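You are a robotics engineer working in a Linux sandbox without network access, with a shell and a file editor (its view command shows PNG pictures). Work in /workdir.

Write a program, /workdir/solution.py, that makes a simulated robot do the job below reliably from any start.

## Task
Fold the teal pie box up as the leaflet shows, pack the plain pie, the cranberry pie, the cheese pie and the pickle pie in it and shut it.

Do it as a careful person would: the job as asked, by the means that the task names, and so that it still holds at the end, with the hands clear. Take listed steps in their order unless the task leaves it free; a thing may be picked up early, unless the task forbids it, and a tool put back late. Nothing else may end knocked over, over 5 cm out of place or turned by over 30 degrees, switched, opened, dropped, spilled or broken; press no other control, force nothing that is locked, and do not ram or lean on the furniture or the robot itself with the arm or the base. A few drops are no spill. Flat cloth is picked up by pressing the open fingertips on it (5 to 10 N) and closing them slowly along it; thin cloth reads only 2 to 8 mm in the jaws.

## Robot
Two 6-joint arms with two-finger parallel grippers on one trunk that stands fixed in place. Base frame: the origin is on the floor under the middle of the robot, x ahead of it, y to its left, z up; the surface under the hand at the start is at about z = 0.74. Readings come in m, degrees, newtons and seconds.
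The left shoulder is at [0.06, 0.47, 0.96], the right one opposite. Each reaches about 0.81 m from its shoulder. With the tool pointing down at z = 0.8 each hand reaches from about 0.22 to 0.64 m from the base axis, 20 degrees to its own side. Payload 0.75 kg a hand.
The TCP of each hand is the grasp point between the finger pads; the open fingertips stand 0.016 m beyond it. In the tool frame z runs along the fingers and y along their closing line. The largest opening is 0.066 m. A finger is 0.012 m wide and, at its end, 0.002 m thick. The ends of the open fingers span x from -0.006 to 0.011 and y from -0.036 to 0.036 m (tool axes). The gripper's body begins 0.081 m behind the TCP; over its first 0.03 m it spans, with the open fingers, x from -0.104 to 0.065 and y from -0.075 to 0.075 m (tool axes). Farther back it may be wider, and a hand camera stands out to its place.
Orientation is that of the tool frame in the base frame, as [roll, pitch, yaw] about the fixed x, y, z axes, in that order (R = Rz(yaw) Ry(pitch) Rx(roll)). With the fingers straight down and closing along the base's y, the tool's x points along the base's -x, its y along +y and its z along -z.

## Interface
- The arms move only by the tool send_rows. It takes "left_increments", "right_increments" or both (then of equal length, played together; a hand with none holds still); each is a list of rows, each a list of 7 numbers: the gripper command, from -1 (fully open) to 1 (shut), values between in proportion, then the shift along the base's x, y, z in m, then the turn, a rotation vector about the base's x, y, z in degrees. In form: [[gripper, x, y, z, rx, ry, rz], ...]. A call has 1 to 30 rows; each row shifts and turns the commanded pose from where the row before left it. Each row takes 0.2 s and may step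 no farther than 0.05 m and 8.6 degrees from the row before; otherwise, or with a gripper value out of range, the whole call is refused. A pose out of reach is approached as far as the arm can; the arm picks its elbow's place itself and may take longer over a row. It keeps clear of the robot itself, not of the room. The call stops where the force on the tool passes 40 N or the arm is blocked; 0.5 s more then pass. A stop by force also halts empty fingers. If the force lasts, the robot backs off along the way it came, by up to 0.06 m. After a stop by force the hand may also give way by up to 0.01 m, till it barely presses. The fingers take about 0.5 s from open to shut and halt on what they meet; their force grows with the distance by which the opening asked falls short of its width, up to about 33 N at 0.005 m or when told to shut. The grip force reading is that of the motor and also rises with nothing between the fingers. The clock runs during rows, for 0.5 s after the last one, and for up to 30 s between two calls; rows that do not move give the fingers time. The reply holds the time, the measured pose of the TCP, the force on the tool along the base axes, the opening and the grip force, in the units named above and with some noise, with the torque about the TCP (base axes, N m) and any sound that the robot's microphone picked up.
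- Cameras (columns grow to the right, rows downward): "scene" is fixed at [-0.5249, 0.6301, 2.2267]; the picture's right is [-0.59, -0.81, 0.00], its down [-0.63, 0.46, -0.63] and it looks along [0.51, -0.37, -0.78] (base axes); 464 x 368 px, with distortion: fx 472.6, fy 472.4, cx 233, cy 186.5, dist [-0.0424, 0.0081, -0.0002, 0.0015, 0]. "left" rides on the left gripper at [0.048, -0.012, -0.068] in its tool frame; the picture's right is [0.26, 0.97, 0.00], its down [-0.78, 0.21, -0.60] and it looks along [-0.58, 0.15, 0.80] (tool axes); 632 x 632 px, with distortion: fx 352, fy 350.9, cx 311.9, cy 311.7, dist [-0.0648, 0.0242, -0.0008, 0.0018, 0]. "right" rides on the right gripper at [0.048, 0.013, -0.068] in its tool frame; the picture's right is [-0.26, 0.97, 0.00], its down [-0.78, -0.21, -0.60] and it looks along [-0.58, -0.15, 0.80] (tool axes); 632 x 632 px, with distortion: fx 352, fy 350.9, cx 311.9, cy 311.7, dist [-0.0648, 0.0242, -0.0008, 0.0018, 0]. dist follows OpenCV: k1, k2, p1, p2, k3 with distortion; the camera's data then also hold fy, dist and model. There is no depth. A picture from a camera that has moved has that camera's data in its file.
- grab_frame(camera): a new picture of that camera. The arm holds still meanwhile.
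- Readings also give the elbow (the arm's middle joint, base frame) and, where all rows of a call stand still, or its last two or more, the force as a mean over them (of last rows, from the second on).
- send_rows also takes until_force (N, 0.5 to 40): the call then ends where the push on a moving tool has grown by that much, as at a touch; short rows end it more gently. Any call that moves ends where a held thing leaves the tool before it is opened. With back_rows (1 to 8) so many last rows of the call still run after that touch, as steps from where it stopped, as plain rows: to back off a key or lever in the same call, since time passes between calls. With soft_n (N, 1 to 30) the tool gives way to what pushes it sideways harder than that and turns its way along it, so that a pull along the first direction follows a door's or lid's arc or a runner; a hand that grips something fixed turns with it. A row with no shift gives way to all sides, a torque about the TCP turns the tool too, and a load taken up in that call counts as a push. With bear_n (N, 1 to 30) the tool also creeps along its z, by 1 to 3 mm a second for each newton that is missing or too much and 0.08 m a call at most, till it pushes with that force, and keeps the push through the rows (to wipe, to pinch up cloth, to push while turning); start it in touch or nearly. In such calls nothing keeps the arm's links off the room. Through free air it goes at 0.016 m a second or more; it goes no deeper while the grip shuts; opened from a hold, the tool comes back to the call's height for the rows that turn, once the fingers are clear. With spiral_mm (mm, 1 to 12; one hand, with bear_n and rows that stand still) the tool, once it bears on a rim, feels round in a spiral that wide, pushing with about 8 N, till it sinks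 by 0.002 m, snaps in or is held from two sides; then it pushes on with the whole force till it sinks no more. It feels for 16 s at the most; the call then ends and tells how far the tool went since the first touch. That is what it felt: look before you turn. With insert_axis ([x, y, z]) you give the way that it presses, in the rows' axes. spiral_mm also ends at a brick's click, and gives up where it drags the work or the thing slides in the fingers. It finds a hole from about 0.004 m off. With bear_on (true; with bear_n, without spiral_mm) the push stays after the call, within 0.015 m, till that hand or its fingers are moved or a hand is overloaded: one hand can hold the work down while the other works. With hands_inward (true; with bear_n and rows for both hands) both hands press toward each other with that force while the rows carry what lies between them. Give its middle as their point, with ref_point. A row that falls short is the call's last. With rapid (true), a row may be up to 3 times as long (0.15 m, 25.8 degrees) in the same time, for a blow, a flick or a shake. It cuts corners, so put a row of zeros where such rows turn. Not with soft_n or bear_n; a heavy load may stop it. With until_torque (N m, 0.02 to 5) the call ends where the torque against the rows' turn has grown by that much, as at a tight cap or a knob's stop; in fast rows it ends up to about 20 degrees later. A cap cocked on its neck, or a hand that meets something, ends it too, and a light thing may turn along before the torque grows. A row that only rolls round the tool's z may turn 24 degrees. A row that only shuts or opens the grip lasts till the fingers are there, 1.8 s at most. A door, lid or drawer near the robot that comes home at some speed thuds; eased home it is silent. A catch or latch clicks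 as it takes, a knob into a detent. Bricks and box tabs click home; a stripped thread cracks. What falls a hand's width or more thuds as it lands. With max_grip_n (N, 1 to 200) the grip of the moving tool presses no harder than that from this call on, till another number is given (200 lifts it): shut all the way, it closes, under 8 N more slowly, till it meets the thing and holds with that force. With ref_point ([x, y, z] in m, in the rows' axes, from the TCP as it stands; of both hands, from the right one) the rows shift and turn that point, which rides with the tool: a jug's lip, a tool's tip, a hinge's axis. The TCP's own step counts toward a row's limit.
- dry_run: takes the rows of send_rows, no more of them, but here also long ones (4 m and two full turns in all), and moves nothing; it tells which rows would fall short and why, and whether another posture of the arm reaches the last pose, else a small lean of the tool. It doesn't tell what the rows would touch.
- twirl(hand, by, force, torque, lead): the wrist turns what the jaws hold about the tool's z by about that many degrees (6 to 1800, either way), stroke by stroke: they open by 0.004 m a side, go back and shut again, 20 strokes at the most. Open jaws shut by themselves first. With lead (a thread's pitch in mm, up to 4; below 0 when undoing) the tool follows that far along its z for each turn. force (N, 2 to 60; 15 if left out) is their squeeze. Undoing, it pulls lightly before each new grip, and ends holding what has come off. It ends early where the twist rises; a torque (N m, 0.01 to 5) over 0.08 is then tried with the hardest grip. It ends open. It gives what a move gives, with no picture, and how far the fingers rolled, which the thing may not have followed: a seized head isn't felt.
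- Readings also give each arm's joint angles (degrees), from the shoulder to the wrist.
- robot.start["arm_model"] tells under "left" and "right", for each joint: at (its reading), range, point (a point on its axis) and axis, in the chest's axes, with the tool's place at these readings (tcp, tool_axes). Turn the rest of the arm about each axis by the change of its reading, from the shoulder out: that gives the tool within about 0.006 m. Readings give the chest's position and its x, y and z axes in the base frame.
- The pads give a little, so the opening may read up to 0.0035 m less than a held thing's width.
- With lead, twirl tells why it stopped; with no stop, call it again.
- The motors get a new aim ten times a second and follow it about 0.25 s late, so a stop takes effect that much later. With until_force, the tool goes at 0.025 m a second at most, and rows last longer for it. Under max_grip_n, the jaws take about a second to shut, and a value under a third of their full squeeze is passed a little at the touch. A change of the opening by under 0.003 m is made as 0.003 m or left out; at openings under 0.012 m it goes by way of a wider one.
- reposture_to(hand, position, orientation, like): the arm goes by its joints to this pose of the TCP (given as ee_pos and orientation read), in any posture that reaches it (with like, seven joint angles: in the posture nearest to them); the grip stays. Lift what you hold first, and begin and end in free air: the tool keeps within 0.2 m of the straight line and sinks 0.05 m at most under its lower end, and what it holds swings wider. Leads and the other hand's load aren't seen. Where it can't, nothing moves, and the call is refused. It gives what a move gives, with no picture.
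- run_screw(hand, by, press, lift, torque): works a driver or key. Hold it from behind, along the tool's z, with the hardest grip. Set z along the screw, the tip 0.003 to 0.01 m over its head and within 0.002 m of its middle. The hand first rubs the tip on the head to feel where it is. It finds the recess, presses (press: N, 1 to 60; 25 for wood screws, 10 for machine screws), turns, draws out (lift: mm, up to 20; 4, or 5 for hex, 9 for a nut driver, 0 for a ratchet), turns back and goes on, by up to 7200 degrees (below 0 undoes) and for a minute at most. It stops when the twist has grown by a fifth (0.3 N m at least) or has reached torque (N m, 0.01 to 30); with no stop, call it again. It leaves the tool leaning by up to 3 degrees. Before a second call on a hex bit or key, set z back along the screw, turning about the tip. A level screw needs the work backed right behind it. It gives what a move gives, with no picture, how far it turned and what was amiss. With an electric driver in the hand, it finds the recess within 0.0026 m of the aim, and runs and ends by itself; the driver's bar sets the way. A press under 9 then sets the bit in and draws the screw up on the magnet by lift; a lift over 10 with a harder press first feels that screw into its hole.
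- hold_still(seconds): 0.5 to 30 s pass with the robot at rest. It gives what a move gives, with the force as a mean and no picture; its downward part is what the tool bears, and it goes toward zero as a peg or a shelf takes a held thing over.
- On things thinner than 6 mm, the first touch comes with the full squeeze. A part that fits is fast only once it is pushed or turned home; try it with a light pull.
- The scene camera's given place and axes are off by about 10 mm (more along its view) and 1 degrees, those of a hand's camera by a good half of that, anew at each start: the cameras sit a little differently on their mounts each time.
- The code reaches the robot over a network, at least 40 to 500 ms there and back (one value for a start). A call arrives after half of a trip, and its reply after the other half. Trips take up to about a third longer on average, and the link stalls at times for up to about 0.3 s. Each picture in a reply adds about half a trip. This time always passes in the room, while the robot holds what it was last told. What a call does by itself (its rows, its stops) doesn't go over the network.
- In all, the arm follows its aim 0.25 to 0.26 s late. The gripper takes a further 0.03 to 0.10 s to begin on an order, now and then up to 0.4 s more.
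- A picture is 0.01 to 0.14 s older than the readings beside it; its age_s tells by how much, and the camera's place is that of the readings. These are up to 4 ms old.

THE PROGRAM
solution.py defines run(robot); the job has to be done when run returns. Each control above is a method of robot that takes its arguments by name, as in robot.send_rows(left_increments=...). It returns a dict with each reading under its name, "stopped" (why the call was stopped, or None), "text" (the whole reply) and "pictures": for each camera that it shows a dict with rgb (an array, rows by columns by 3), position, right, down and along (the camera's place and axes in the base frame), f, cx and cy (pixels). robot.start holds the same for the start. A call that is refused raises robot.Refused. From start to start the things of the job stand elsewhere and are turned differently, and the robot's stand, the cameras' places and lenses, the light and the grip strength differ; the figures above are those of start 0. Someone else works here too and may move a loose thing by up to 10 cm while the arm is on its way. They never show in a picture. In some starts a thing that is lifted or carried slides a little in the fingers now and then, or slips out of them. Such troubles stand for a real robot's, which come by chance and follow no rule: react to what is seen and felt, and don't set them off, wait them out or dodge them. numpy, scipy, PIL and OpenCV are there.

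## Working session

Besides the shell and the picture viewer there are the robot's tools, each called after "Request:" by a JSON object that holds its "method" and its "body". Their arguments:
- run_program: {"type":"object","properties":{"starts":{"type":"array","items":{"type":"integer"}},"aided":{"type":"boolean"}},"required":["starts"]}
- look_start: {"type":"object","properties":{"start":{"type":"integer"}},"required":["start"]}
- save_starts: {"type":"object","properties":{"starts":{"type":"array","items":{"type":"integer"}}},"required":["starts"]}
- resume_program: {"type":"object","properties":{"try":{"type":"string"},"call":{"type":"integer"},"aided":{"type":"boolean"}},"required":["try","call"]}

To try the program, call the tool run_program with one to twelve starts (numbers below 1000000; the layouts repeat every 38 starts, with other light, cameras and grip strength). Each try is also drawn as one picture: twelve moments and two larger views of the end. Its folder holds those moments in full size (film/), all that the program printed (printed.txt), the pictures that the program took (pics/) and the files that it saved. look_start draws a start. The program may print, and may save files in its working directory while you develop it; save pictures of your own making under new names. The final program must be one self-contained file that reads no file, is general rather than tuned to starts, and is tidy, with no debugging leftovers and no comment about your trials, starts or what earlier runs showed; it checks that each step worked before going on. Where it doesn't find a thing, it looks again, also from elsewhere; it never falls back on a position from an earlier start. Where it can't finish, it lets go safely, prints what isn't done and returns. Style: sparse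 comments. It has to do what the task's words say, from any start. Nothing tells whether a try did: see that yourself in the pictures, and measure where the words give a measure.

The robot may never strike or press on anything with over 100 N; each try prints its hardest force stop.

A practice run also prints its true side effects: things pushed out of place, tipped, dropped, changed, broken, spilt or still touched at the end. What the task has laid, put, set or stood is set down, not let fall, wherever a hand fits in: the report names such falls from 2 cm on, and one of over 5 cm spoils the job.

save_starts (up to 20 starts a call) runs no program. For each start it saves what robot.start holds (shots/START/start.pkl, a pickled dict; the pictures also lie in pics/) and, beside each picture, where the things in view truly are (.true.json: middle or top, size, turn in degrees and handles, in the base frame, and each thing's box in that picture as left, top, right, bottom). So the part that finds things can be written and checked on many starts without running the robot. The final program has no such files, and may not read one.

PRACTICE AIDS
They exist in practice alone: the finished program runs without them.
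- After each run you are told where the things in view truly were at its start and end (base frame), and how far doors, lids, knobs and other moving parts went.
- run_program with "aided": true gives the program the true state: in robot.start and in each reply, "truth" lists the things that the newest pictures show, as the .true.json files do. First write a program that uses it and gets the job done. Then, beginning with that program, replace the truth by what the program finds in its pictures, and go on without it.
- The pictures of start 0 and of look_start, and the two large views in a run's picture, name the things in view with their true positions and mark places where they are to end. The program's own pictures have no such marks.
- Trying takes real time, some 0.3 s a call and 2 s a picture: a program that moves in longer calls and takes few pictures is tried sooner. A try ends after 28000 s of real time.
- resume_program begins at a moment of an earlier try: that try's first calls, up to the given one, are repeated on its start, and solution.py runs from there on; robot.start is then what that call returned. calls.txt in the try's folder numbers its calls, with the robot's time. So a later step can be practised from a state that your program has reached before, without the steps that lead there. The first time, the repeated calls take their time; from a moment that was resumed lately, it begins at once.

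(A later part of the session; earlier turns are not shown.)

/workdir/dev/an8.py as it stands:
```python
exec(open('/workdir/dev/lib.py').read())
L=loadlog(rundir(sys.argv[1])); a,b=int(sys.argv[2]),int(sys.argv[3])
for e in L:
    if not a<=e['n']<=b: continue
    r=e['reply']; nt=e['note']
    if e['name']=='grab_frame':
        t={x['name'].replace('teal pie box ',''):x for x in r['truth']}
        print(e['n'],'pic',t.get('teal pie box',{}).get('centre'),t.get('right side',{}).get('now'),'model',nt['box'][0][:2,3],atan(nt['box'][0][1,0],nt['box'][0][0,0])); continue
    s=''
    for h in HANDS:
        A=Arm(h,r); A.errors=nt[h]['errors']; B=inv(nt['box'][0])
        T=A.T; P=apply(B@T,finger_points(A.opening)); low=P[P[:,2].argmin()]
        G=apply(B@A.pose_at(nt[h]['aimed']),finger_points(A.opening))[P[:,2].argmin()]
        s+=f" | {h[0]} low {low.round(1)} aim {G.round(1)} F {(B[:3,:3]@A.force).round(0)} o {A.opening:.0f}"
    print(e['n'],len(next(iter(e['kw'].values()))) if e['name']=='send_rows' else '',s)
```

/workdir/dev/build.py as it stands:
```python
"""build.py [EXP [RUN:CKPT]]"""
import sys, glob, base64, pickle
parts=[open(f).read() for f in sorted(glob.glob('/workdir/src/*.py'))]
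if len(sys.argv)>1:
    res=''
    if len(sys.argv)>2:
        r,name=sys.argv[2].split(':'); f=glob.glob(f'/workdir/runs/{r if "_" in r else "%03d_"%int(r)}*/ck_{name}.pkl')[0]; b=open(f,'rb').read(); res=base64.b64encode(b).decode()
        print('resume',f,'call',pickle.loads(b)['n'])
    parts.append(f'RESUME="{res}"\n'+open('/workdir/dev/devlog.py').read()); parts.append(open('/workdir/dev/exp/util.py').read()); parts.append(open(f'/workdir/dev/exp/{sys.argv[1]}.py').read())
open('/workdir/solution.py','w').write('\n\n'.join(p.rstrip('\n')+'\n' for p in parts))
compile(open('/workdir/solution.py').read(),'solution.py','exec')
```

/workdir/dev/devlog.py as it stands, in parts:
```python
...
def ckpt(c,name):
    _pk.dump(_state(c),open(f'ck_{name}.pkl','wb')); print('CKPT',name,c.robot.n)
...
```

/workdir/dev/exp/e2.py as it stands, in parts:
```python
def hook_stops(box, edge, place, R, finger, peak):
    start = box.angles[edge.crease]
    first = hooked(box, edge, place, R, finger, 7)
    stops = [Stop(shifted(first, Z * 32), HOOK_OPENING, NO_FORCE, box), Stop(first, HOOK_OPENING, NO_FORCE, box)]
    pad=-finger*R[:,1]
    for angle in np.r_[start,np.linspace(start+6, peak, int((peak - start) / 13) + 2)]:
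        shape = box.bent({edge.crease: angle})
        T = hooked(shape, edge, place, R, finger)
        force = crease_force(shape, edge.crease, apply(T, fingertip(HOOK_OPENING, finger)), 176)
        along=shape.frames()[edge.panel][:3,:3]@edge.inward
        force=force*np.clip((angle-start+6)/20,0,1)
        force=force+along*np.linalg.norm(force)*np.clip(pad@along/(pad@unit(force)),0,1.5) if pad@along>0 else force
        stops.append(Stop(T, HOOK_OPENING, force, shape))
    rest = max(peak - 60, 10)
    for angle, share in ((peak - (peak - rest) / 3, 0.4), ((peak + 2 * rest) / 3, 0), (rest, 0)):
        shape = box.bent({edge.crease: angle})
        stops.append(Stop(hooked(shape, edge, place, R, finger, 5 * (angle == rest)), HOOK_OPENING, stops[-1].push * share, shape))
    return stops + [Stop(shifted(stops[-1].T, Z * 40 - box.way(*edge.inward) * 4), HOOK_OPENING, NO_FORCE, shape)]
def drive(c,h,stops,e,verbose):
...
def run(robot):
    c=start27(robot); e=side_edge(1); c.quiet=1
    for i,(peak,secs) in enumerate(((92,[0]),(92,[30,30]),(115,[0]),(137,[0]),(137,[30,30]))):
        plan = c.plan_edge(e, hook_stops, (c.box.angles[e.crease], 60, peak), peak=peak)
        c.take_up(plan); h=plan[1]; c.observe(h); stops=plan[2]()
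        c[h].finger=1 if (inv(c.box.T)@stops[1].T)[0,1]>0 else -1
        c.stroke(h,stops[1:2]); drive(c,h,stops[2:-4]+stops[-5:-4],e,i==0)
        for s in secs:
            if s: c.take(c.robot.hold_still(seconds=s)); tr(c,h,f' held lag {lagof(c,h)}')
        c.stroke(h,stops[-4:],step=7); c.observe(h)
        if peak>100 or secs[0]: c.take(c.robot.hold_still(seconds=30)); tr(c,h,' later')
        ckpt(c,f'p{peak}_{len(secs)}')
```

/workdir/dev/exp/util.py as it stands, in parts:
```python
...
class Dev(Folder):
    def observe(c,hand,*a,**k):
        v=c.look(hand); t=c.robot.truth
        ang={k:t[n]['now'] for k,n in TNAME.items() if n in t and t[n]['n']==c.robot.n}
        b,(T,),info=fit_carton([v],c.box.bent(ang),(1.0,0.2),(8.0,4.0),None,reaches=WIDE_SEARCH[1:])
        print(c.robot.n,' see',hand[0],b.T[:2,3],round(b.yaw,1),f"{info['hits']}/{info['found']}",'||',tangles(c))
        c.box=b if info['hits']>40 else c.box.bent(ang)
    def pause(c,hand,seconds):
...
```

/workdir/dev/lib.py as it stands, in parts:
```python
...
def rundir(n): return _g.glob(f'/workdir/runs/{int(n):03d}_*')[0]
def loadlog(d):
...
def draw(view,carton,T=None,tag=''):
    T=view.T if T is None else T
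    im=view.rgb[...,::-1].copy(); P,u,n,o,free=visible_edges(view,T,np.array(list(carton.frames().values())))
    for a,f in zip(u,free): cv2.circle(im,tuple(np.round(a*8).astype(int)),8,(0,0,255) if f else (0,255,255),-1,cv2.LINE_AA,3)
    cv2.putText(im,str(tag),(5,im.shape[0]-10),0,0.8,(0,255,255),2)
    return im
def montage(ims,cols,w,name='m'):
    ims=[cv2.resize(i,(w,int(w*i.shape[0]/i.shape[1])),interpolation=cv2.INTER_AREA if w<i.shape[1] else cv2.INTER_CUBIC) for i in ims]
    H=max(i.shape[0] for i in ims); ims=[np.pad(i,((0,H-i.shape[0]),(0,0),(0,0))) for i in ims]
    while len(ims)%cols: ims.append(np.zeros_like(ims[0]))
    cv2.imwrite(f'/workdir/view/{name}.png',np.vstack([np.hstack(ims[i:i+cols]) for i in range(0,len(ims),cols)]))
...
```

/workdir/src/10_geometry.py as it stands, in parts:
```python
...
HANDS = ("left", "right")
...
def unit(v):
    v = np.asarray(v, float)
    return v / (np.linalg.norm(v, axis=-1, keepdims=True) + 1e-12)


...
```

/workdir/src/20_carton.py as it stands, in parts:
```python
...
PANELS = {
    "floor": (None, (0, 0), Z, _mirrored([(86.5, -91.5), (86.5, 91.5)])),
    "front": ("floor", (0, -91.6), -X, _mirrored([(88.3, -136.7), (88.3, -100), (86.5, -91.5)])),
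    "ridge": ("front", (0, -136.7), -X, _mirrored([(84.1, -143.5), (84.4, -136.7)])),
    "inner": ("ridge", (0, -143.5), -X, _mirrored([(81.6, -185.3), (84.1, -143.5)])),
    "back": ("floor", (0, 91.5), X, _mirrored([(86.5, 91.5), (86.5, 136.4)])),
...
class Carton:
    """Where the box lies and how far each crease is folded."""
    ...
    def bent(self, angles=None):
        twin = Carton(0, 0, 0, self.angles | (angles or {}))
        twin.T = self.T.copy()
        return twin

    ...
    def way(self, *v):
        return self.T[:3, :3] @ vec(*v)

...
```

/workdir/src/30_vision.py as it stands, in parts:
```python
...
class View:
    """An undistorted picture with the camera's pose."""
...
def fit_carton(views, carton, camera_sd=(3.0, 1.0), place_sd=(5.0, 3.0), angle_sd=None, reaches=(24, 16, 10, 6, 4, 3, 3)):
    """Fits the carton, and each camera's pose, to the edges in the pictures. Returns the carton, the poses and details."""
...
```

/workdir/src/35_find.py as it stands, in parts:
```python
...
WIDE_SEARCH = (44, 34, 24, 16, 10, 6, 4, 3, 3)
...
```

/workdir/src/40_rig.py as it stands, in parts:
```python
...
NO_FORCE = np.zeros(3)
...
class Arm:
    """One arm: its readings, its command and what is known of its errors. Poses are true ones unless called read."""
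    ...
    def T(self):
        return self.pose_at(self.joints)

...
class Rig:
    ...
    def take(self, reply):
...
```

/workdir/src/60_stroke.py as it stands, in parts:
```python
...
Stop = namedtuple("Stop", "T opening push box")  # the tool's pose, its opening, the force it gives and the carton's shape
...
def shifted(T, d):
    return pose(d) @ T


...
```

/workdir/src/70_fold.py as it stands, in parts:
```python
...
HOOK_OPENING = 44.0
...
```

Request:
{"method": "resume_program", "body": {"try": "029_start27", "call": 63, "aided": true}}

```text
start 27: the program crashed; ended at 207 s after 34 calls; force stops 0; side effects: pie box is still touched; pie box right side is still touched; picture: runs/031_start27/film.png
truly, at the start (base frame, m): teal pie box middle [0.365, 0.06, 0.741], turned -12.0 degrees; plain pie middle [0.466, -0.345, 0.76], turned 100.0 degrees; teal pie box inside top [0.366, 0.062, 0.743], turned -12.0 degrees; cranberry pie middle [0.45, -0.258, 0.76], turned 140.0 degrees; cheese pie middle [0.379, -0.36, 0.76], turned -180.0 degrees; pickle pie middle [0.363, -0.274, 0.76], turned -140.0 degrees; teal pie box left front ear middle [0.235, -0.032, 0.741], turned to -0.0 degrees (shut 90.0, open 0.0); teal pie box left side middle [0.258, 0.082, 0.741], turned to 0.0 degrees (shut 90.0, open 0.0); teal pie box front wall middle [0.342, -0.052, 0.741], turned to -0.0 degrees (shut 90.0, open 0.0); teal pie box wall top middle [0.337, -0.077, 0.741], turned to 0.0 degrees (shut 90.0, open 0.0); teal pie box inner wall middle [0.332, -0.102, 0.741], turned to 0.0 degrees (shut 90.0, open 0.0); pie tray middle [0.415, -0.309, 0.744], turned 100.0 degrees; teal pie box right front ear middle [0.449, -0.076, 0.741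], turned to -0.0 degrees (shut 90.0, open 0.0); teal pie box left back ear middle [0.281, 0.194, 0.741], turned to 0.0 degrees (shut 90.0, open 0.0); teal pie box right side middle [0.472, 0.039, 0.741], turned to 0.0 degrees (shut 90.0, open 0.0); teal pie box back wall middle [0.388, 0.172, 0.741], turned to -0.0 degrees (shut 90.0, open 0.0)
truly, at the end (base frame, m): teal pie box middle [0.36, 0.061, 0.741], turned -10.0 degrees; plain pie middle [0.466, -0.345, 0.76], turned 100.0 degrees; teal pie box inside top [0.36, 0.062, 0.743], turned -10.0 degrees; cranberry pie middle [0.45, -0.258, 0.76], turned 140.0 degrees; cheese pie middle [0.379, -0.36, 0.76], turned -180.0 degrees; teal pie box right side middle [0.463, 0.043, 0.756], turned to 39.8 degrees (shut 90.0, open 0.0); teal pie box right front ear middle [0.443, -0.072, 0.756], turned to 0.0 degrees (shut 90.0, open 0.0); teal pie box left side middle [0.252, 0.079, 0.742], turned to 1.3 degrees (shut 90.0, open 0.0); teal pie box front wall middle [0.341, -0.052, 0.742], turned to 0.3 degrees (shut 90.0, open 0.0); teal pie box wall top middle [0.337, -0.078, 0.742], turned to -0.0 degrees (shut 90.0, open 0.0); teal pie box left front ear middle [0.233, -0.036, 0.742], turned to 0.0 degrees (shut 90.0, open 0.0); teal pie box inner wall middle [0.332, -0.103, 0.742], turned to -0.0 degrees (shut 90.0, open 0.0); teal pie box back wall middle [0.379, 0.173, 0.741], turned to 0.0 degrees (shut 90.0, open 0.0); teal pie box right back ear middle [0.481, 0.155, 0.756], turned to 0.0 degrees (shut 90.0, open 0.0); teal pie box left back ear middle [0.272, 0.191, 0.742], turned to 0.0 degrees (shut 90.0, open 0.0); pie box leaflet middle [0.679, 0.113, 0.873], turned -100.0 degrees
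truly, parts that move: teal pie box left front ear turns from 90 (shut) to 0 (open) degrees: -0 at the start, -0 to -0 on the way, 0 at the end; teal pie box left side turns from 90 (shut) to 0 (open) degrees: 0 at the start, 0 to 1.3 on the way, 1.3 at the end; teal pie box front wall turns from 90 (shut) to 0 (open) degrees: -0 at the start, -0 to 0.3 on the way, 0.3 at the end; teal pie box wall top turns from 90 (shut) to 0 (open) degrees: 0 at the start, 0 to 0 on the way, -0 at the end; teal pie box inner wall turns from 90 (shut) to 0 (open) degrees: 0 at the start, 0 to 0 on the way, -0 at the end; teal pie box right front ear turns from 90 (shut) to 0 (open) degrees: -0 at the start, -0 to -0 on the way, 0 at the end; teal pie box left back ear turns from 90 (shut) to 0 (open) degrees: 0 at the start, 0 to 0 on the way, 0 at the end; teal pie box right side turns from 90 (shut) to 0 (open) degrees: 0 at the start, 0 to 100 on the way, 39.8 at the end
70  see r [359.1  60.4] -9.4 130/133 || [360.  61. 741.] -10 side-=1 side+=10
73   aim 10 Fn 1.0 lag n -2.0 [ 1.2 -2.7 -1.8] give 1.8 || [360.  61. 741.] -10 side-=1 side+=14
75   aim 16 Fn 1.1 lag n -3.0 [-0.9 -2.7 -3.4] give 1.9 || [360.  61. 741.] -10 side-=1 side+=14
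77   aim 27 Fn 1.5 lag n -3.4 [-4.3 -2.2 -6. ] give 2.3 || [360.  61. 741.] -10 side-=1 side+=19
79   aim 38 Fn 0.6 lag n 2.6 [-6.1  1.6 -1.4] give 2.9 || [360.  61. 741.] -10 side-=1 side+=26
81   aim 49 Fn 1.6 lag n 5.8 [-7.7  2.4  0.1] give 3.6 || [360.  61. 741.] -10 side-=1 side+=35
83   aim 60 Fn 3.1 lag n 7.3 [-9.   2.4 -0.8] give 4.3 || [360.  61. 741.] -10 side-=1 side+=46
85   aim 70 Fn 4.6 lag n 6.4 [-8.   2.5 -3.3] give 4.9 || [360.  61. 741.] -10 side-=1 side+=60
87   aim 81 Fn 5.7 lag n 5.5 [-6.4  2.1 -4.8] give 5.4 || [360.  61. 741.] -10 side-=1 side+=74
89   aim 92 Fn 6.5 lag n 2.3 [-2.1  0.3 -4.4] give 5.7 || [360.  61. 741.] -10 side-=1 side+=90
91   aim 92 Fn 6.8 lag n -3.5 [ 3.6 -1.1 -3.2] give 5.7 || [360.  61. 741.] -10 side-=1 side+=100
93  see r [356.1  62.6] -9.3 152/174 || [360.  61. 741.] -10 side-=1 side+=50
CKPT p92_1 93
95  see r [356.3  62.6] -9.3 116/131 || [360.  61. 741.] -10 side-=1 side+=50
Traceback (most recent call last):
  File "solution.py", line 1347, in run
    c.stroke(h,stops[1:2]); drive(c,h,stops[2:-4]+stops[-5:-4],e,i==0)
                            ~~~~~^^^^^^^^^^^^^^^^^^^^^^^^^^^^^^^^^^^^^
  File "solution.py", line 1339, in drive
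    if np.linalg.norm(lag)>16: raise Trouble('slipped')
                               ^^^^^^^^^^^^^^^^^^^^^^^^
<run_path>.Trouble: slipped
```

```bash
cd /workdir
cat > /tmp/t.py <<'E'
exec(open('/workdir/dev/lib.py').read())
L=loadlog(rundir(31)); ims=[]
for e in L:
    if e['name']=='grab_frame' and e['n'] in (93,95):
        v=View(e['reply']['pictures']['right']); A=Arm('right',e['reply']); A.errors=e['note']['right']['errors']; v.T=A.T@e['note']['right']['mount']
        b=Carton(359.3,60.5,-9.4,{'side+':50,'side-':1.3})
        ims.append(draw(v,b,tag=e['n']))
        b2,(T,),info=fit_carton([v],b,(1.0,0.2),(8.0,4.0),{'side+':5},reaches=WIDE_SEARCH[3:]); print(b2.T[:2,3],b2.yaw,b2.angles['side+'],info['hits'],info['found'])
montage(ims,2,632)
E
python3 /tmp/t.py; python3 dev/an8.py 31 92 99 | cut -c1-8,75-230
```

```text
92 14  | o 66 | r low [132.4 -33.7  45. ] aim [132.4 -34.1  44.5] F [-0.  1. -3.] o 44
93 pic [
94 4  | o 66 | r low [121.9 -34.   49.8] aim [122.  -34.5  50.1] F [-6. -8.  1.] o 44
95 pic [
96 7  | o 66 | r low [130.5 -34.3  24.3] aim [122.  -34.5  18.1] F [-3. -6.  4.] o 44
97 2  | o 66 | r low [127.2 -34.5  28.7] aim [115.2 -34.5  18. ] F [10.  9.  0.] o 44Traceback (most recent call last):
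  File "/tmp/t.py", line 5, in <module>
    v=View(e['reply']['pictures']['right']); A=Arm('right',e['reply']); A.errors=e['note']['right']['errors']; v.T=A.T@e['note']['right']['mount']
                                               ~~~^^^^^^^^^^^^^^^^^^^^
  File "/workdir/src/40_rig.py", line 45, in __init__
    self.update(reply)
    ~~~~~~~~~~~^^^^^^^
  File "/workdir/src/40_rig.py", line 51, in update
    self.read = pose(np.asarray(reply[h + "_ee_pos"]) * 1000,
                                ~~~~~^^^^^^^^^^^^^^^
KeyError: 'right_ee_pos'
```

View /workdir/view/m.png

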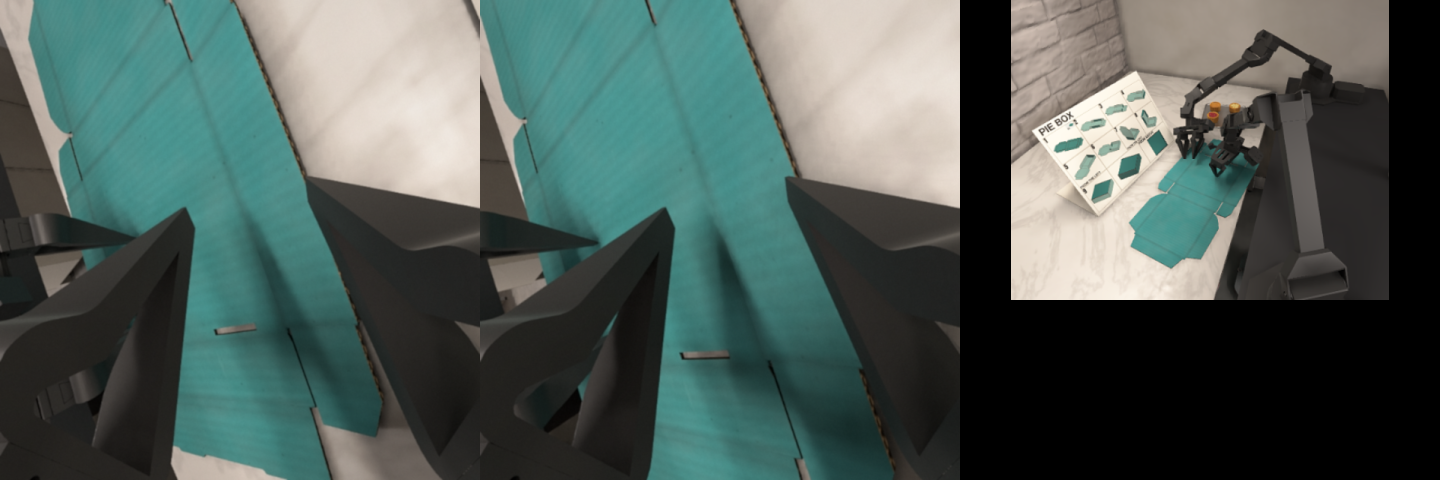

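```bash
cd /workdir; cat >> dev/lib.py <<'E'
TNAME={'side-':'left side','side+':'right side','fear-':'left front ear','fear+':'right front ear','bear-':'left back ear','bear+':'right back ear','front':'front wall','ridge':'wall top','inner':'inner wall','back':'back wall','lid':'lid','wing-':'left lid wing','wing+':'right lid wing','flap':'lid flap'}
def views_of(run,which=None):
    """(n, camera, view with the model's pose, truth dict so far, note)"""
    last,truth=None,{}
    for e in loadlog(rundir(run) if not isinstance(run,str) else run):
        r=e['reply']
        for t in r.get('truth',[]) or []: truth[t['name'].replace('teal pie box ','')]=dict(t,n=e['n'])
        if 'left_ee_pos' in r: last=r
        if e['name']=='grab_frame' and (which is None or e['n'] in which):
            h=e['kw']['camera']; v=View(r['pictures'][h])
            if h in HANDS: A=Arm(h,last); A.errors=e['note'][h]['errors']; v.T=A.T@e['note'][h]['mount']; v.arm=A
            yield e['n'],h,v,dict(truth),e['note']
def tang(truth): return {k:truth[n]['now'] for k,n in TNAME.items() if n in truth}
E
cat > /tmp/t.py <<'E'
exec(open('/workdir/dev/lib.py').read())
ims=[]
for n,h,v,t,nt in views_of(31,(93,95)):
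    b=Carton(359.3,60.5,-9.4,tang(t))
    ims.append(draw(v,b,tag=n))
    b2,(T,),info=fit_carton([v],b,(1.0,0.2),(8.0,4.0),{'side+':5},reaches=WIDE_SEARCH[3:]); print(b2.T[:2,3],b2.yaw,b2.angles['side+'],info['hits'],info['found'])
montage(ims,2,632)
E
python3 /tmp/t.py
```

```text
[358.91  61.48] -9.288344049745234 53.08958444684372 176 181
[359.07  61.06] -9.239962190884185 53.47810789591351 129 136
```

View /workdir/view/m.png

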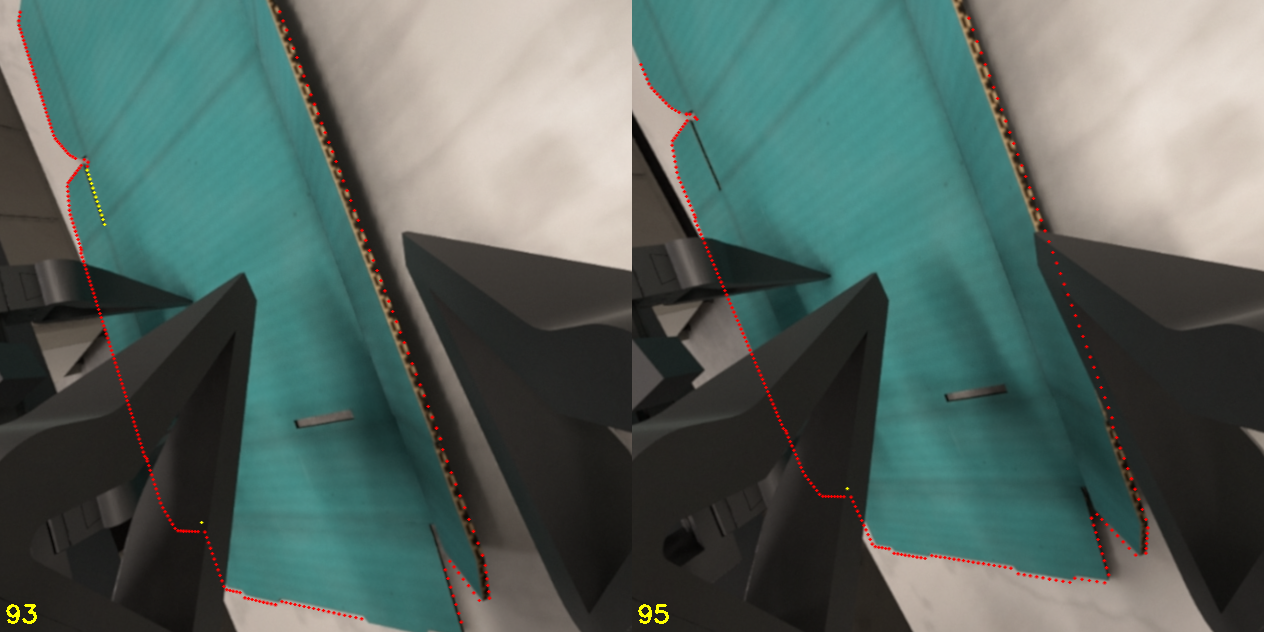

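```bash
cd /workdir; cat > /tmp/t.py <<'E'
exec(open('/workdir/dev/lib.py').read())
ims=[]
for n,h,v,t,nt in views_of(31,(70,91,93)):
    im=v.rgb[...,::-1]
    if n==93: ims+= [im[440:632,330:522],im[0:192,220:412],im[90:282,0:192]]
    if n==70: ims+= [im[440:632,300:492]]
    if n==91: ims+= [im[440:632,200:392],im]
montage(ims,3,420)
E
python3 /tmp/t.py
```

```text
(no output)
```

View /workdir/view/m.png

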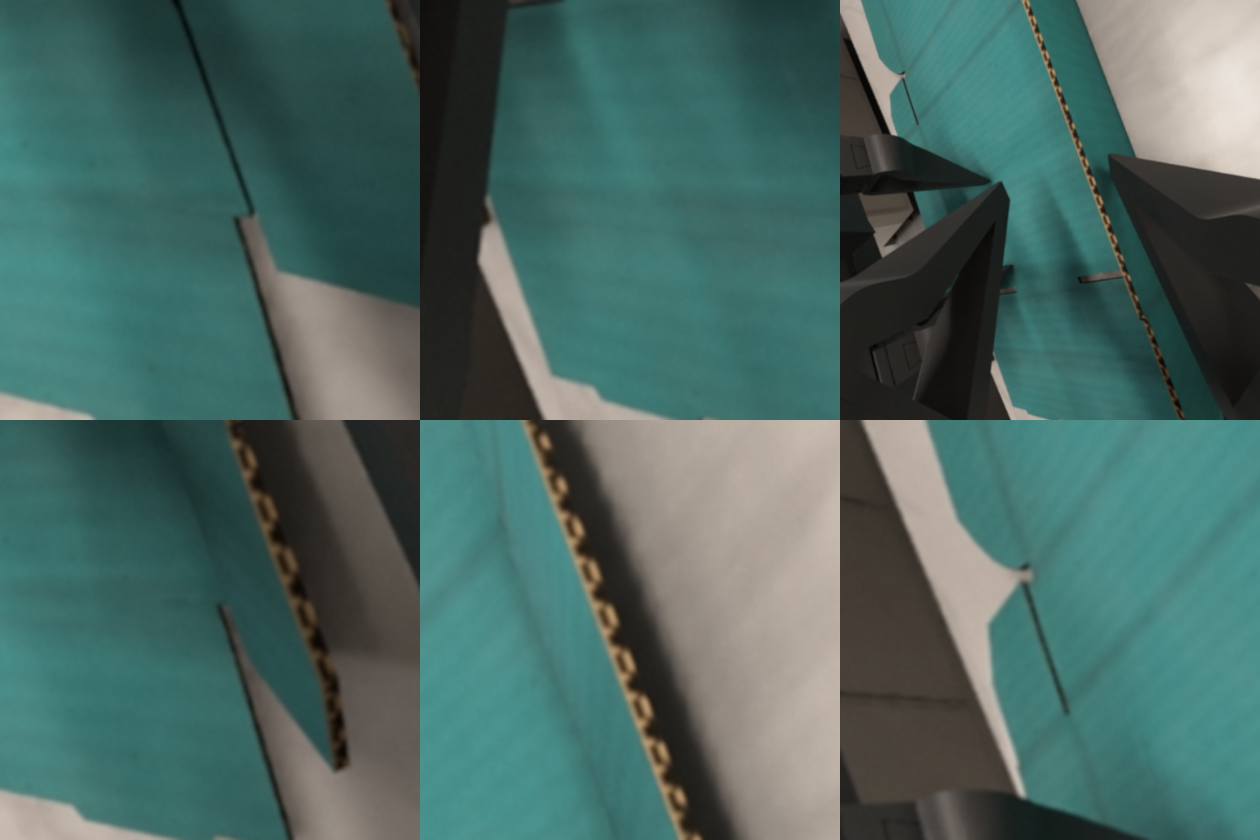

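```bash
cd /workdir
python3 - <<'E'
s=open('dev/exp/util.py').read()
s=s.replace("(8.0,4.0),None,reaches=WIDE_SEARCH[1:])","(8.0,4.0),{k:4.0 for k,a in c.box.bent(ang).angles.items() if abs(a)>20},reaches=WIDE_SEARCH[1:])")
s=s.replace("c.box=b if info['hits']>40 else c.box.bent(ang)","c.box=b.bent(c.box.angles|ang) if info['hits']>40 else c.box.bent(ang)")
open('dev/exp/util.py','w').write(s)
s=open('dev/exp/e2.py').read()
s=s.replace("Stop(shifted(first, Z * 32), HOOK_OPENING, NO_FORCE, box), Stop(first","Stop(shifted(first, up * 32), HOOK_OPENING, NO_FORCE, box), Stop(first")
s=s.replace("    stops = [Stop(shifted(first, up","    up=unit(np.cross(-finger*R[:,1],box.way(*PANELS[edge.crease][2]))); up*=np.sign(up[2])\n    stops = [Stop(shifted(first, up")
s=s.replace("Z * 40 - box.way(*edge.inward) * 4","up * 40")
s=s.replace("((92,[0]),(92,[30,30]),(115,[0]),(137,[0]),(137,[30,30]))","((95,[15,45]),(120,[0]),(140,[0]),(140,[10]),(140,[50]))")
s=s.replace("if s: c.take(c.robot.hold_still(seconds=s));","if s: [c.take(c.robot.hold_still(seconds=s/2)) for _ in (0,1)];")
s=s.replace("drive(c,h,stops[2:-4]+stops[-5:-4],e,i==0)","drive(c,h,stops[2:-4],e,i==2)")
s=s.replace("np.clip((angle-start+6)/20,0,1)","np.clip((angle-start+3)/40,0,1)*1.3")
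s=s.replace("ckpt(c,f'p{peak}_{len(secs)}')","ckpt(c,f'p{i}')")
open('dev/exp/e2.py','w').write(s)
E
sed -i 's/c=start27(robot); e=side_edge(1); c.quiet=1/c=start27(robot); e=side_edge(1); c.quiet=1; c.observe("right")/' dev/exp/e2.py
python3 dev/build.py e2 31:p92_1
```

```text
resume /workdir/runs/031_start27/ck_p92_1.pkl call 93
```

Request:
{"method": "resume_program", "body": {"try": "031_start27", "call": 93, "aided": true}}

```text
start 27: the program crashed; ended at 461 s after 75 calls; force stops 0; side effects: pie box is still touched; pie box right side is still touched; picture: runs/032_start27/film.png
truly, at the start (base frame, m): teal pie box middle [0.365, 0.06, 0.741], turned -12.0 degrees; plain pie middle [0.466, -0.345, 0.76], turned 100.0 degrees; teal pie box inside top [0.366, 0.062, 0.743], turned -12.0 degrees; cranberry pie middle [0.45, -0.258, 0.76], turned 140.0 degrees; cheese pie middle [0.379, -0.36, 0.76], turned -180.0 degrees; pickle pie middle [0.363, -0.274, 0.76], turned -140.0 degrees; teal pie box left front ear middle [0.235, -0.032, 0.741], turned to -0.0 degrees (shut 90.0, open 0.0); teal pie box left side middle [0.258, 0.082, 0.741], turned to 0.0 degrees (shut 90.0, open 0.0); teal pie box front wall middle [0.342, -0.052, 0.741], turned to -0.0 degrees (shut 90.0, open 0.0); teal pie box wall top middle [0.337, -0.077, 0.741], turned to 0.0 degrees (shut 90.0, open 0.0); teal pie box inner wall middle [0.332, -0.102, 0.741], turned to 0.0 degrees (shut 90.0, open 0.0); pie tray middle [0.415, -0.309, 0.744], turned 100.0 degrees; teal pie box right front ear middle [0.449, -0.076, 0.741], turned to -0.0 degrees (shut 90.0, open 0.0); teal pie box left back ear middle [0.281, 0.194, 0.741], turned to 0.0 degrees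 (shut 90.0, open 0.0); teal pie box right side middle [0.472, 0.039, 0.741], turned to 0.0 degrees (shut 90.0, open 0.0); teal pie box back wall middle [0.388, 0.172, 0.741], turned to -0.0 degrees (shut 90.0, open 0.0)
truly, at the end (base frame, m): teal pie box middle [0.359, 0.061, 0.741], turned -9.0 degrees; plain pie middle [0.466, -0.345, 0.76], turned 100.0 degrees; teal pie box inside top [0.359, 0.063, 0.743], turned -9.0 degrees; cranberry pie middle [0.45, -0.258, 0.76], turned 140.0 degrees; cheese pie middle [0.379, -0.36, 0.76], turned -180.0 degrees; pickle pie middle [0.363, -0.274, 0.76], turned -140.0 degrees; teal pie box right side middle [0.447, 0.047, 0.764], turned to 83.9 degrees (shut 90.0, open 0.0); teal pie box left side middle [0.251, 0.079, 0.742], turned to 1.2 degrees (shut 90.0, open 0.0); teal pie box right back ear middle [0.465, 0.159, 0.764], turned to -0.2 degrees (shut 90.0, open 0.0); teal pie box back wall middle [0.378, 0.174, 0.741], turned to 0.0 degrees (shut 90.0, open 0.0); teal pie box left back ear middle [0.27, 0.191, 0.742], turned to 0.0 degrees (shut 90.0, open 0.0); teal pie box front wall middle [0.341, -0.052, 0.742], turned to 0.1 degrees (shut 90.0, open 0.0); teal pie box left front ear middle [0.233, -0.037, 0.742], turned to 0.0 degrees (shut 90.0, open 0.0); teal pie box wall top middle [0.337, -0.077, 0.742], turned to -0.0 degrees (shut 90.0, open 0.0); teal pie box inner wall middle [0.333, -0.102, 0.742], turned to -0.0 degrees (shut 90.0, open 0.0); teal pie box right lid wing middle [0.494, 0.268, 0.741], turned to 0.0 degrees (shut 90.0, open 0.0)
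truly, parts that move: teal pie box left front ear turns from 90 (shut) to 0 (open) degrees: -0 at the start, -0 to -0 on the way, 0 at the end; teal pie box left side turns from 90 (shut) to 0 (open) degrees: 0 at the start, 0 to 1.3 on the way, 1.2 at the end; teal pie box front wall turns from 90 (shut) to 0 (open) degrees: -0 at the start, -0 to 0.3 on the way, 0.1 at the end; teal pie box wall top turns from 90 (shut) to 0 (open) degrees: 0 at the start, 0 to 0 on the way, -0 at the end; teal pie box inner wall turns from 90 (shut) to 0 (open) degrees: 0 at the start, 0 to 0 on the way, -0 at the end; teal pie box right front ear turns from 90 (shut) to 0 (open) degrees: -0 at the start, -0.3 to -0 on the way, -0.3 at the end; teal pie box left back ear turns from 90 (shut) to 0 (open) degrees: 0 at the start, 0 to 0 on the way, 0 at the end; teal pie box right side turns from 90 (shut) to 0 (open) degrees: 0 at the start, 0 to 134.3 on the way, 83.9 at the end
-9.3 173/177 || [360.  61. 741.] -10 side-=1 side+=50
96  see r [359.   61.6] -9.2 144/148 || [360.  61. 741.] -10 side-=1 side+=50
104   aim 95 Fn 4.4 lag n -1.2 [ 1.1 -0.7  1.5] give 5.7 || [360.  61. 741.] -10 side-=1 side+=98
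107  held lag [ 2.4 -0.4 -0.8] || [360.  61. 741.] -10 side-=1 side+=100
110  held lag [ 3.6 -1.5 -5.9] || [360.  61. 741.] -9 side-=1 side+=100
112  see r [356.2  62.8] -9.6 90/107 || [360.  61. 741.] -9 side-=1 side+=59
114  later || [360.  61. 741.] -9 side-=1 side+=59
CKPT p0 114
119  see r [358.3  61.7] -9.0 149/157 || [360.  61. 741.] -9 side-=1 side+=59
128   aim 120 Fn 4.5 lag n 0.6 [-0.7  0.8 -0.2] give 4.9 || [359.  61. 741.] -9 side-=1 side+=120
130  see r [355.2  62.5] -9.5 101/117 || [359.  61. 741.] -9 side-=1 side+=65
132  later || [359.  61. 741.] -9 side-=1 side+=65
CKPT p1 132
134  see r [357.9  62.6] -8.9 103/105 || [359.  61. 741.] -9 side-=1 side+=65
137   aim 65 Fn 0.4 lag n 0.1 [-0.1 -0.2  0.1] give 4.8 || [359.  61. 741.] -9 side-=1 side+=67
139   aim 71 Fn 1.4 lag n 1.0 [-0.9 -0.5  0.3] give 5.1 || [359.  61. 741.] -9 side-=1 side+=71
141   aim 83 Fn 3.2 lag n -1.3 [ 1.3 -0.7 -0.1] give 5.5 || [359.  61. 741.] -9 side-=1 side+=87
143   aim 94 Fn 4.7 lag n -4.3 [ 4.3 -0.6  0.6] give 5.6 || [359.  61. 741.] -9 side-=1 side+=106
145   aim 106 Fn 5.3 lag n -4.2 [ 4.3 -0.7  0.2] give 5.5 || [359.  61. 741.] -9 side-=1 side+=116
147   aim 117 Fn 4.7 lag n -1.7 [ 2.4 -0.4 -0.8] give 5.0 || [359.  61. 741.] -9 side-=1 side+=122
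149   aim 129 Fn 4.4 lag n 0.9 [ 0.  -0.6 -1.4] give 4.4 || [359.  61. 741.] -9 side-=1 side+=129
151   aim 140 Fn 4.6 lag n 4.2 [-2.2 -0.1 -3.7] give 3.6 || [359.  61. 741.] -9 side-=1 side+=134
153  see r [348.3  64.1] -8.9 104/112 || [359.  61. 741.] -9 side-=1 side+=75
155  later || [359.  61. 741.] -9 side-=1 side+=75
CKPT p2 155
166  see l [348.9  71.4] -9.4 117/133 || [359.  61. 741.] -9 side-=1 side+=75
Traceback (most recent call last):
  File "solution.py", line 1348, in run
    c.stroke(h,stops[1:2]); drive(c,h,stops[2:-4],e,i==2)
                            ~~~~~^^^^^^^^^^^^^^^^^^^^^^^^
  File "solution.py", line 1340, in drive
    if np.linalg.norm(lag)>16: raise Trouble('slipped')
                               ^^^^^^^^^^^^^^^^^^^^^^^^
<run_path>.Trouble: slipped
```

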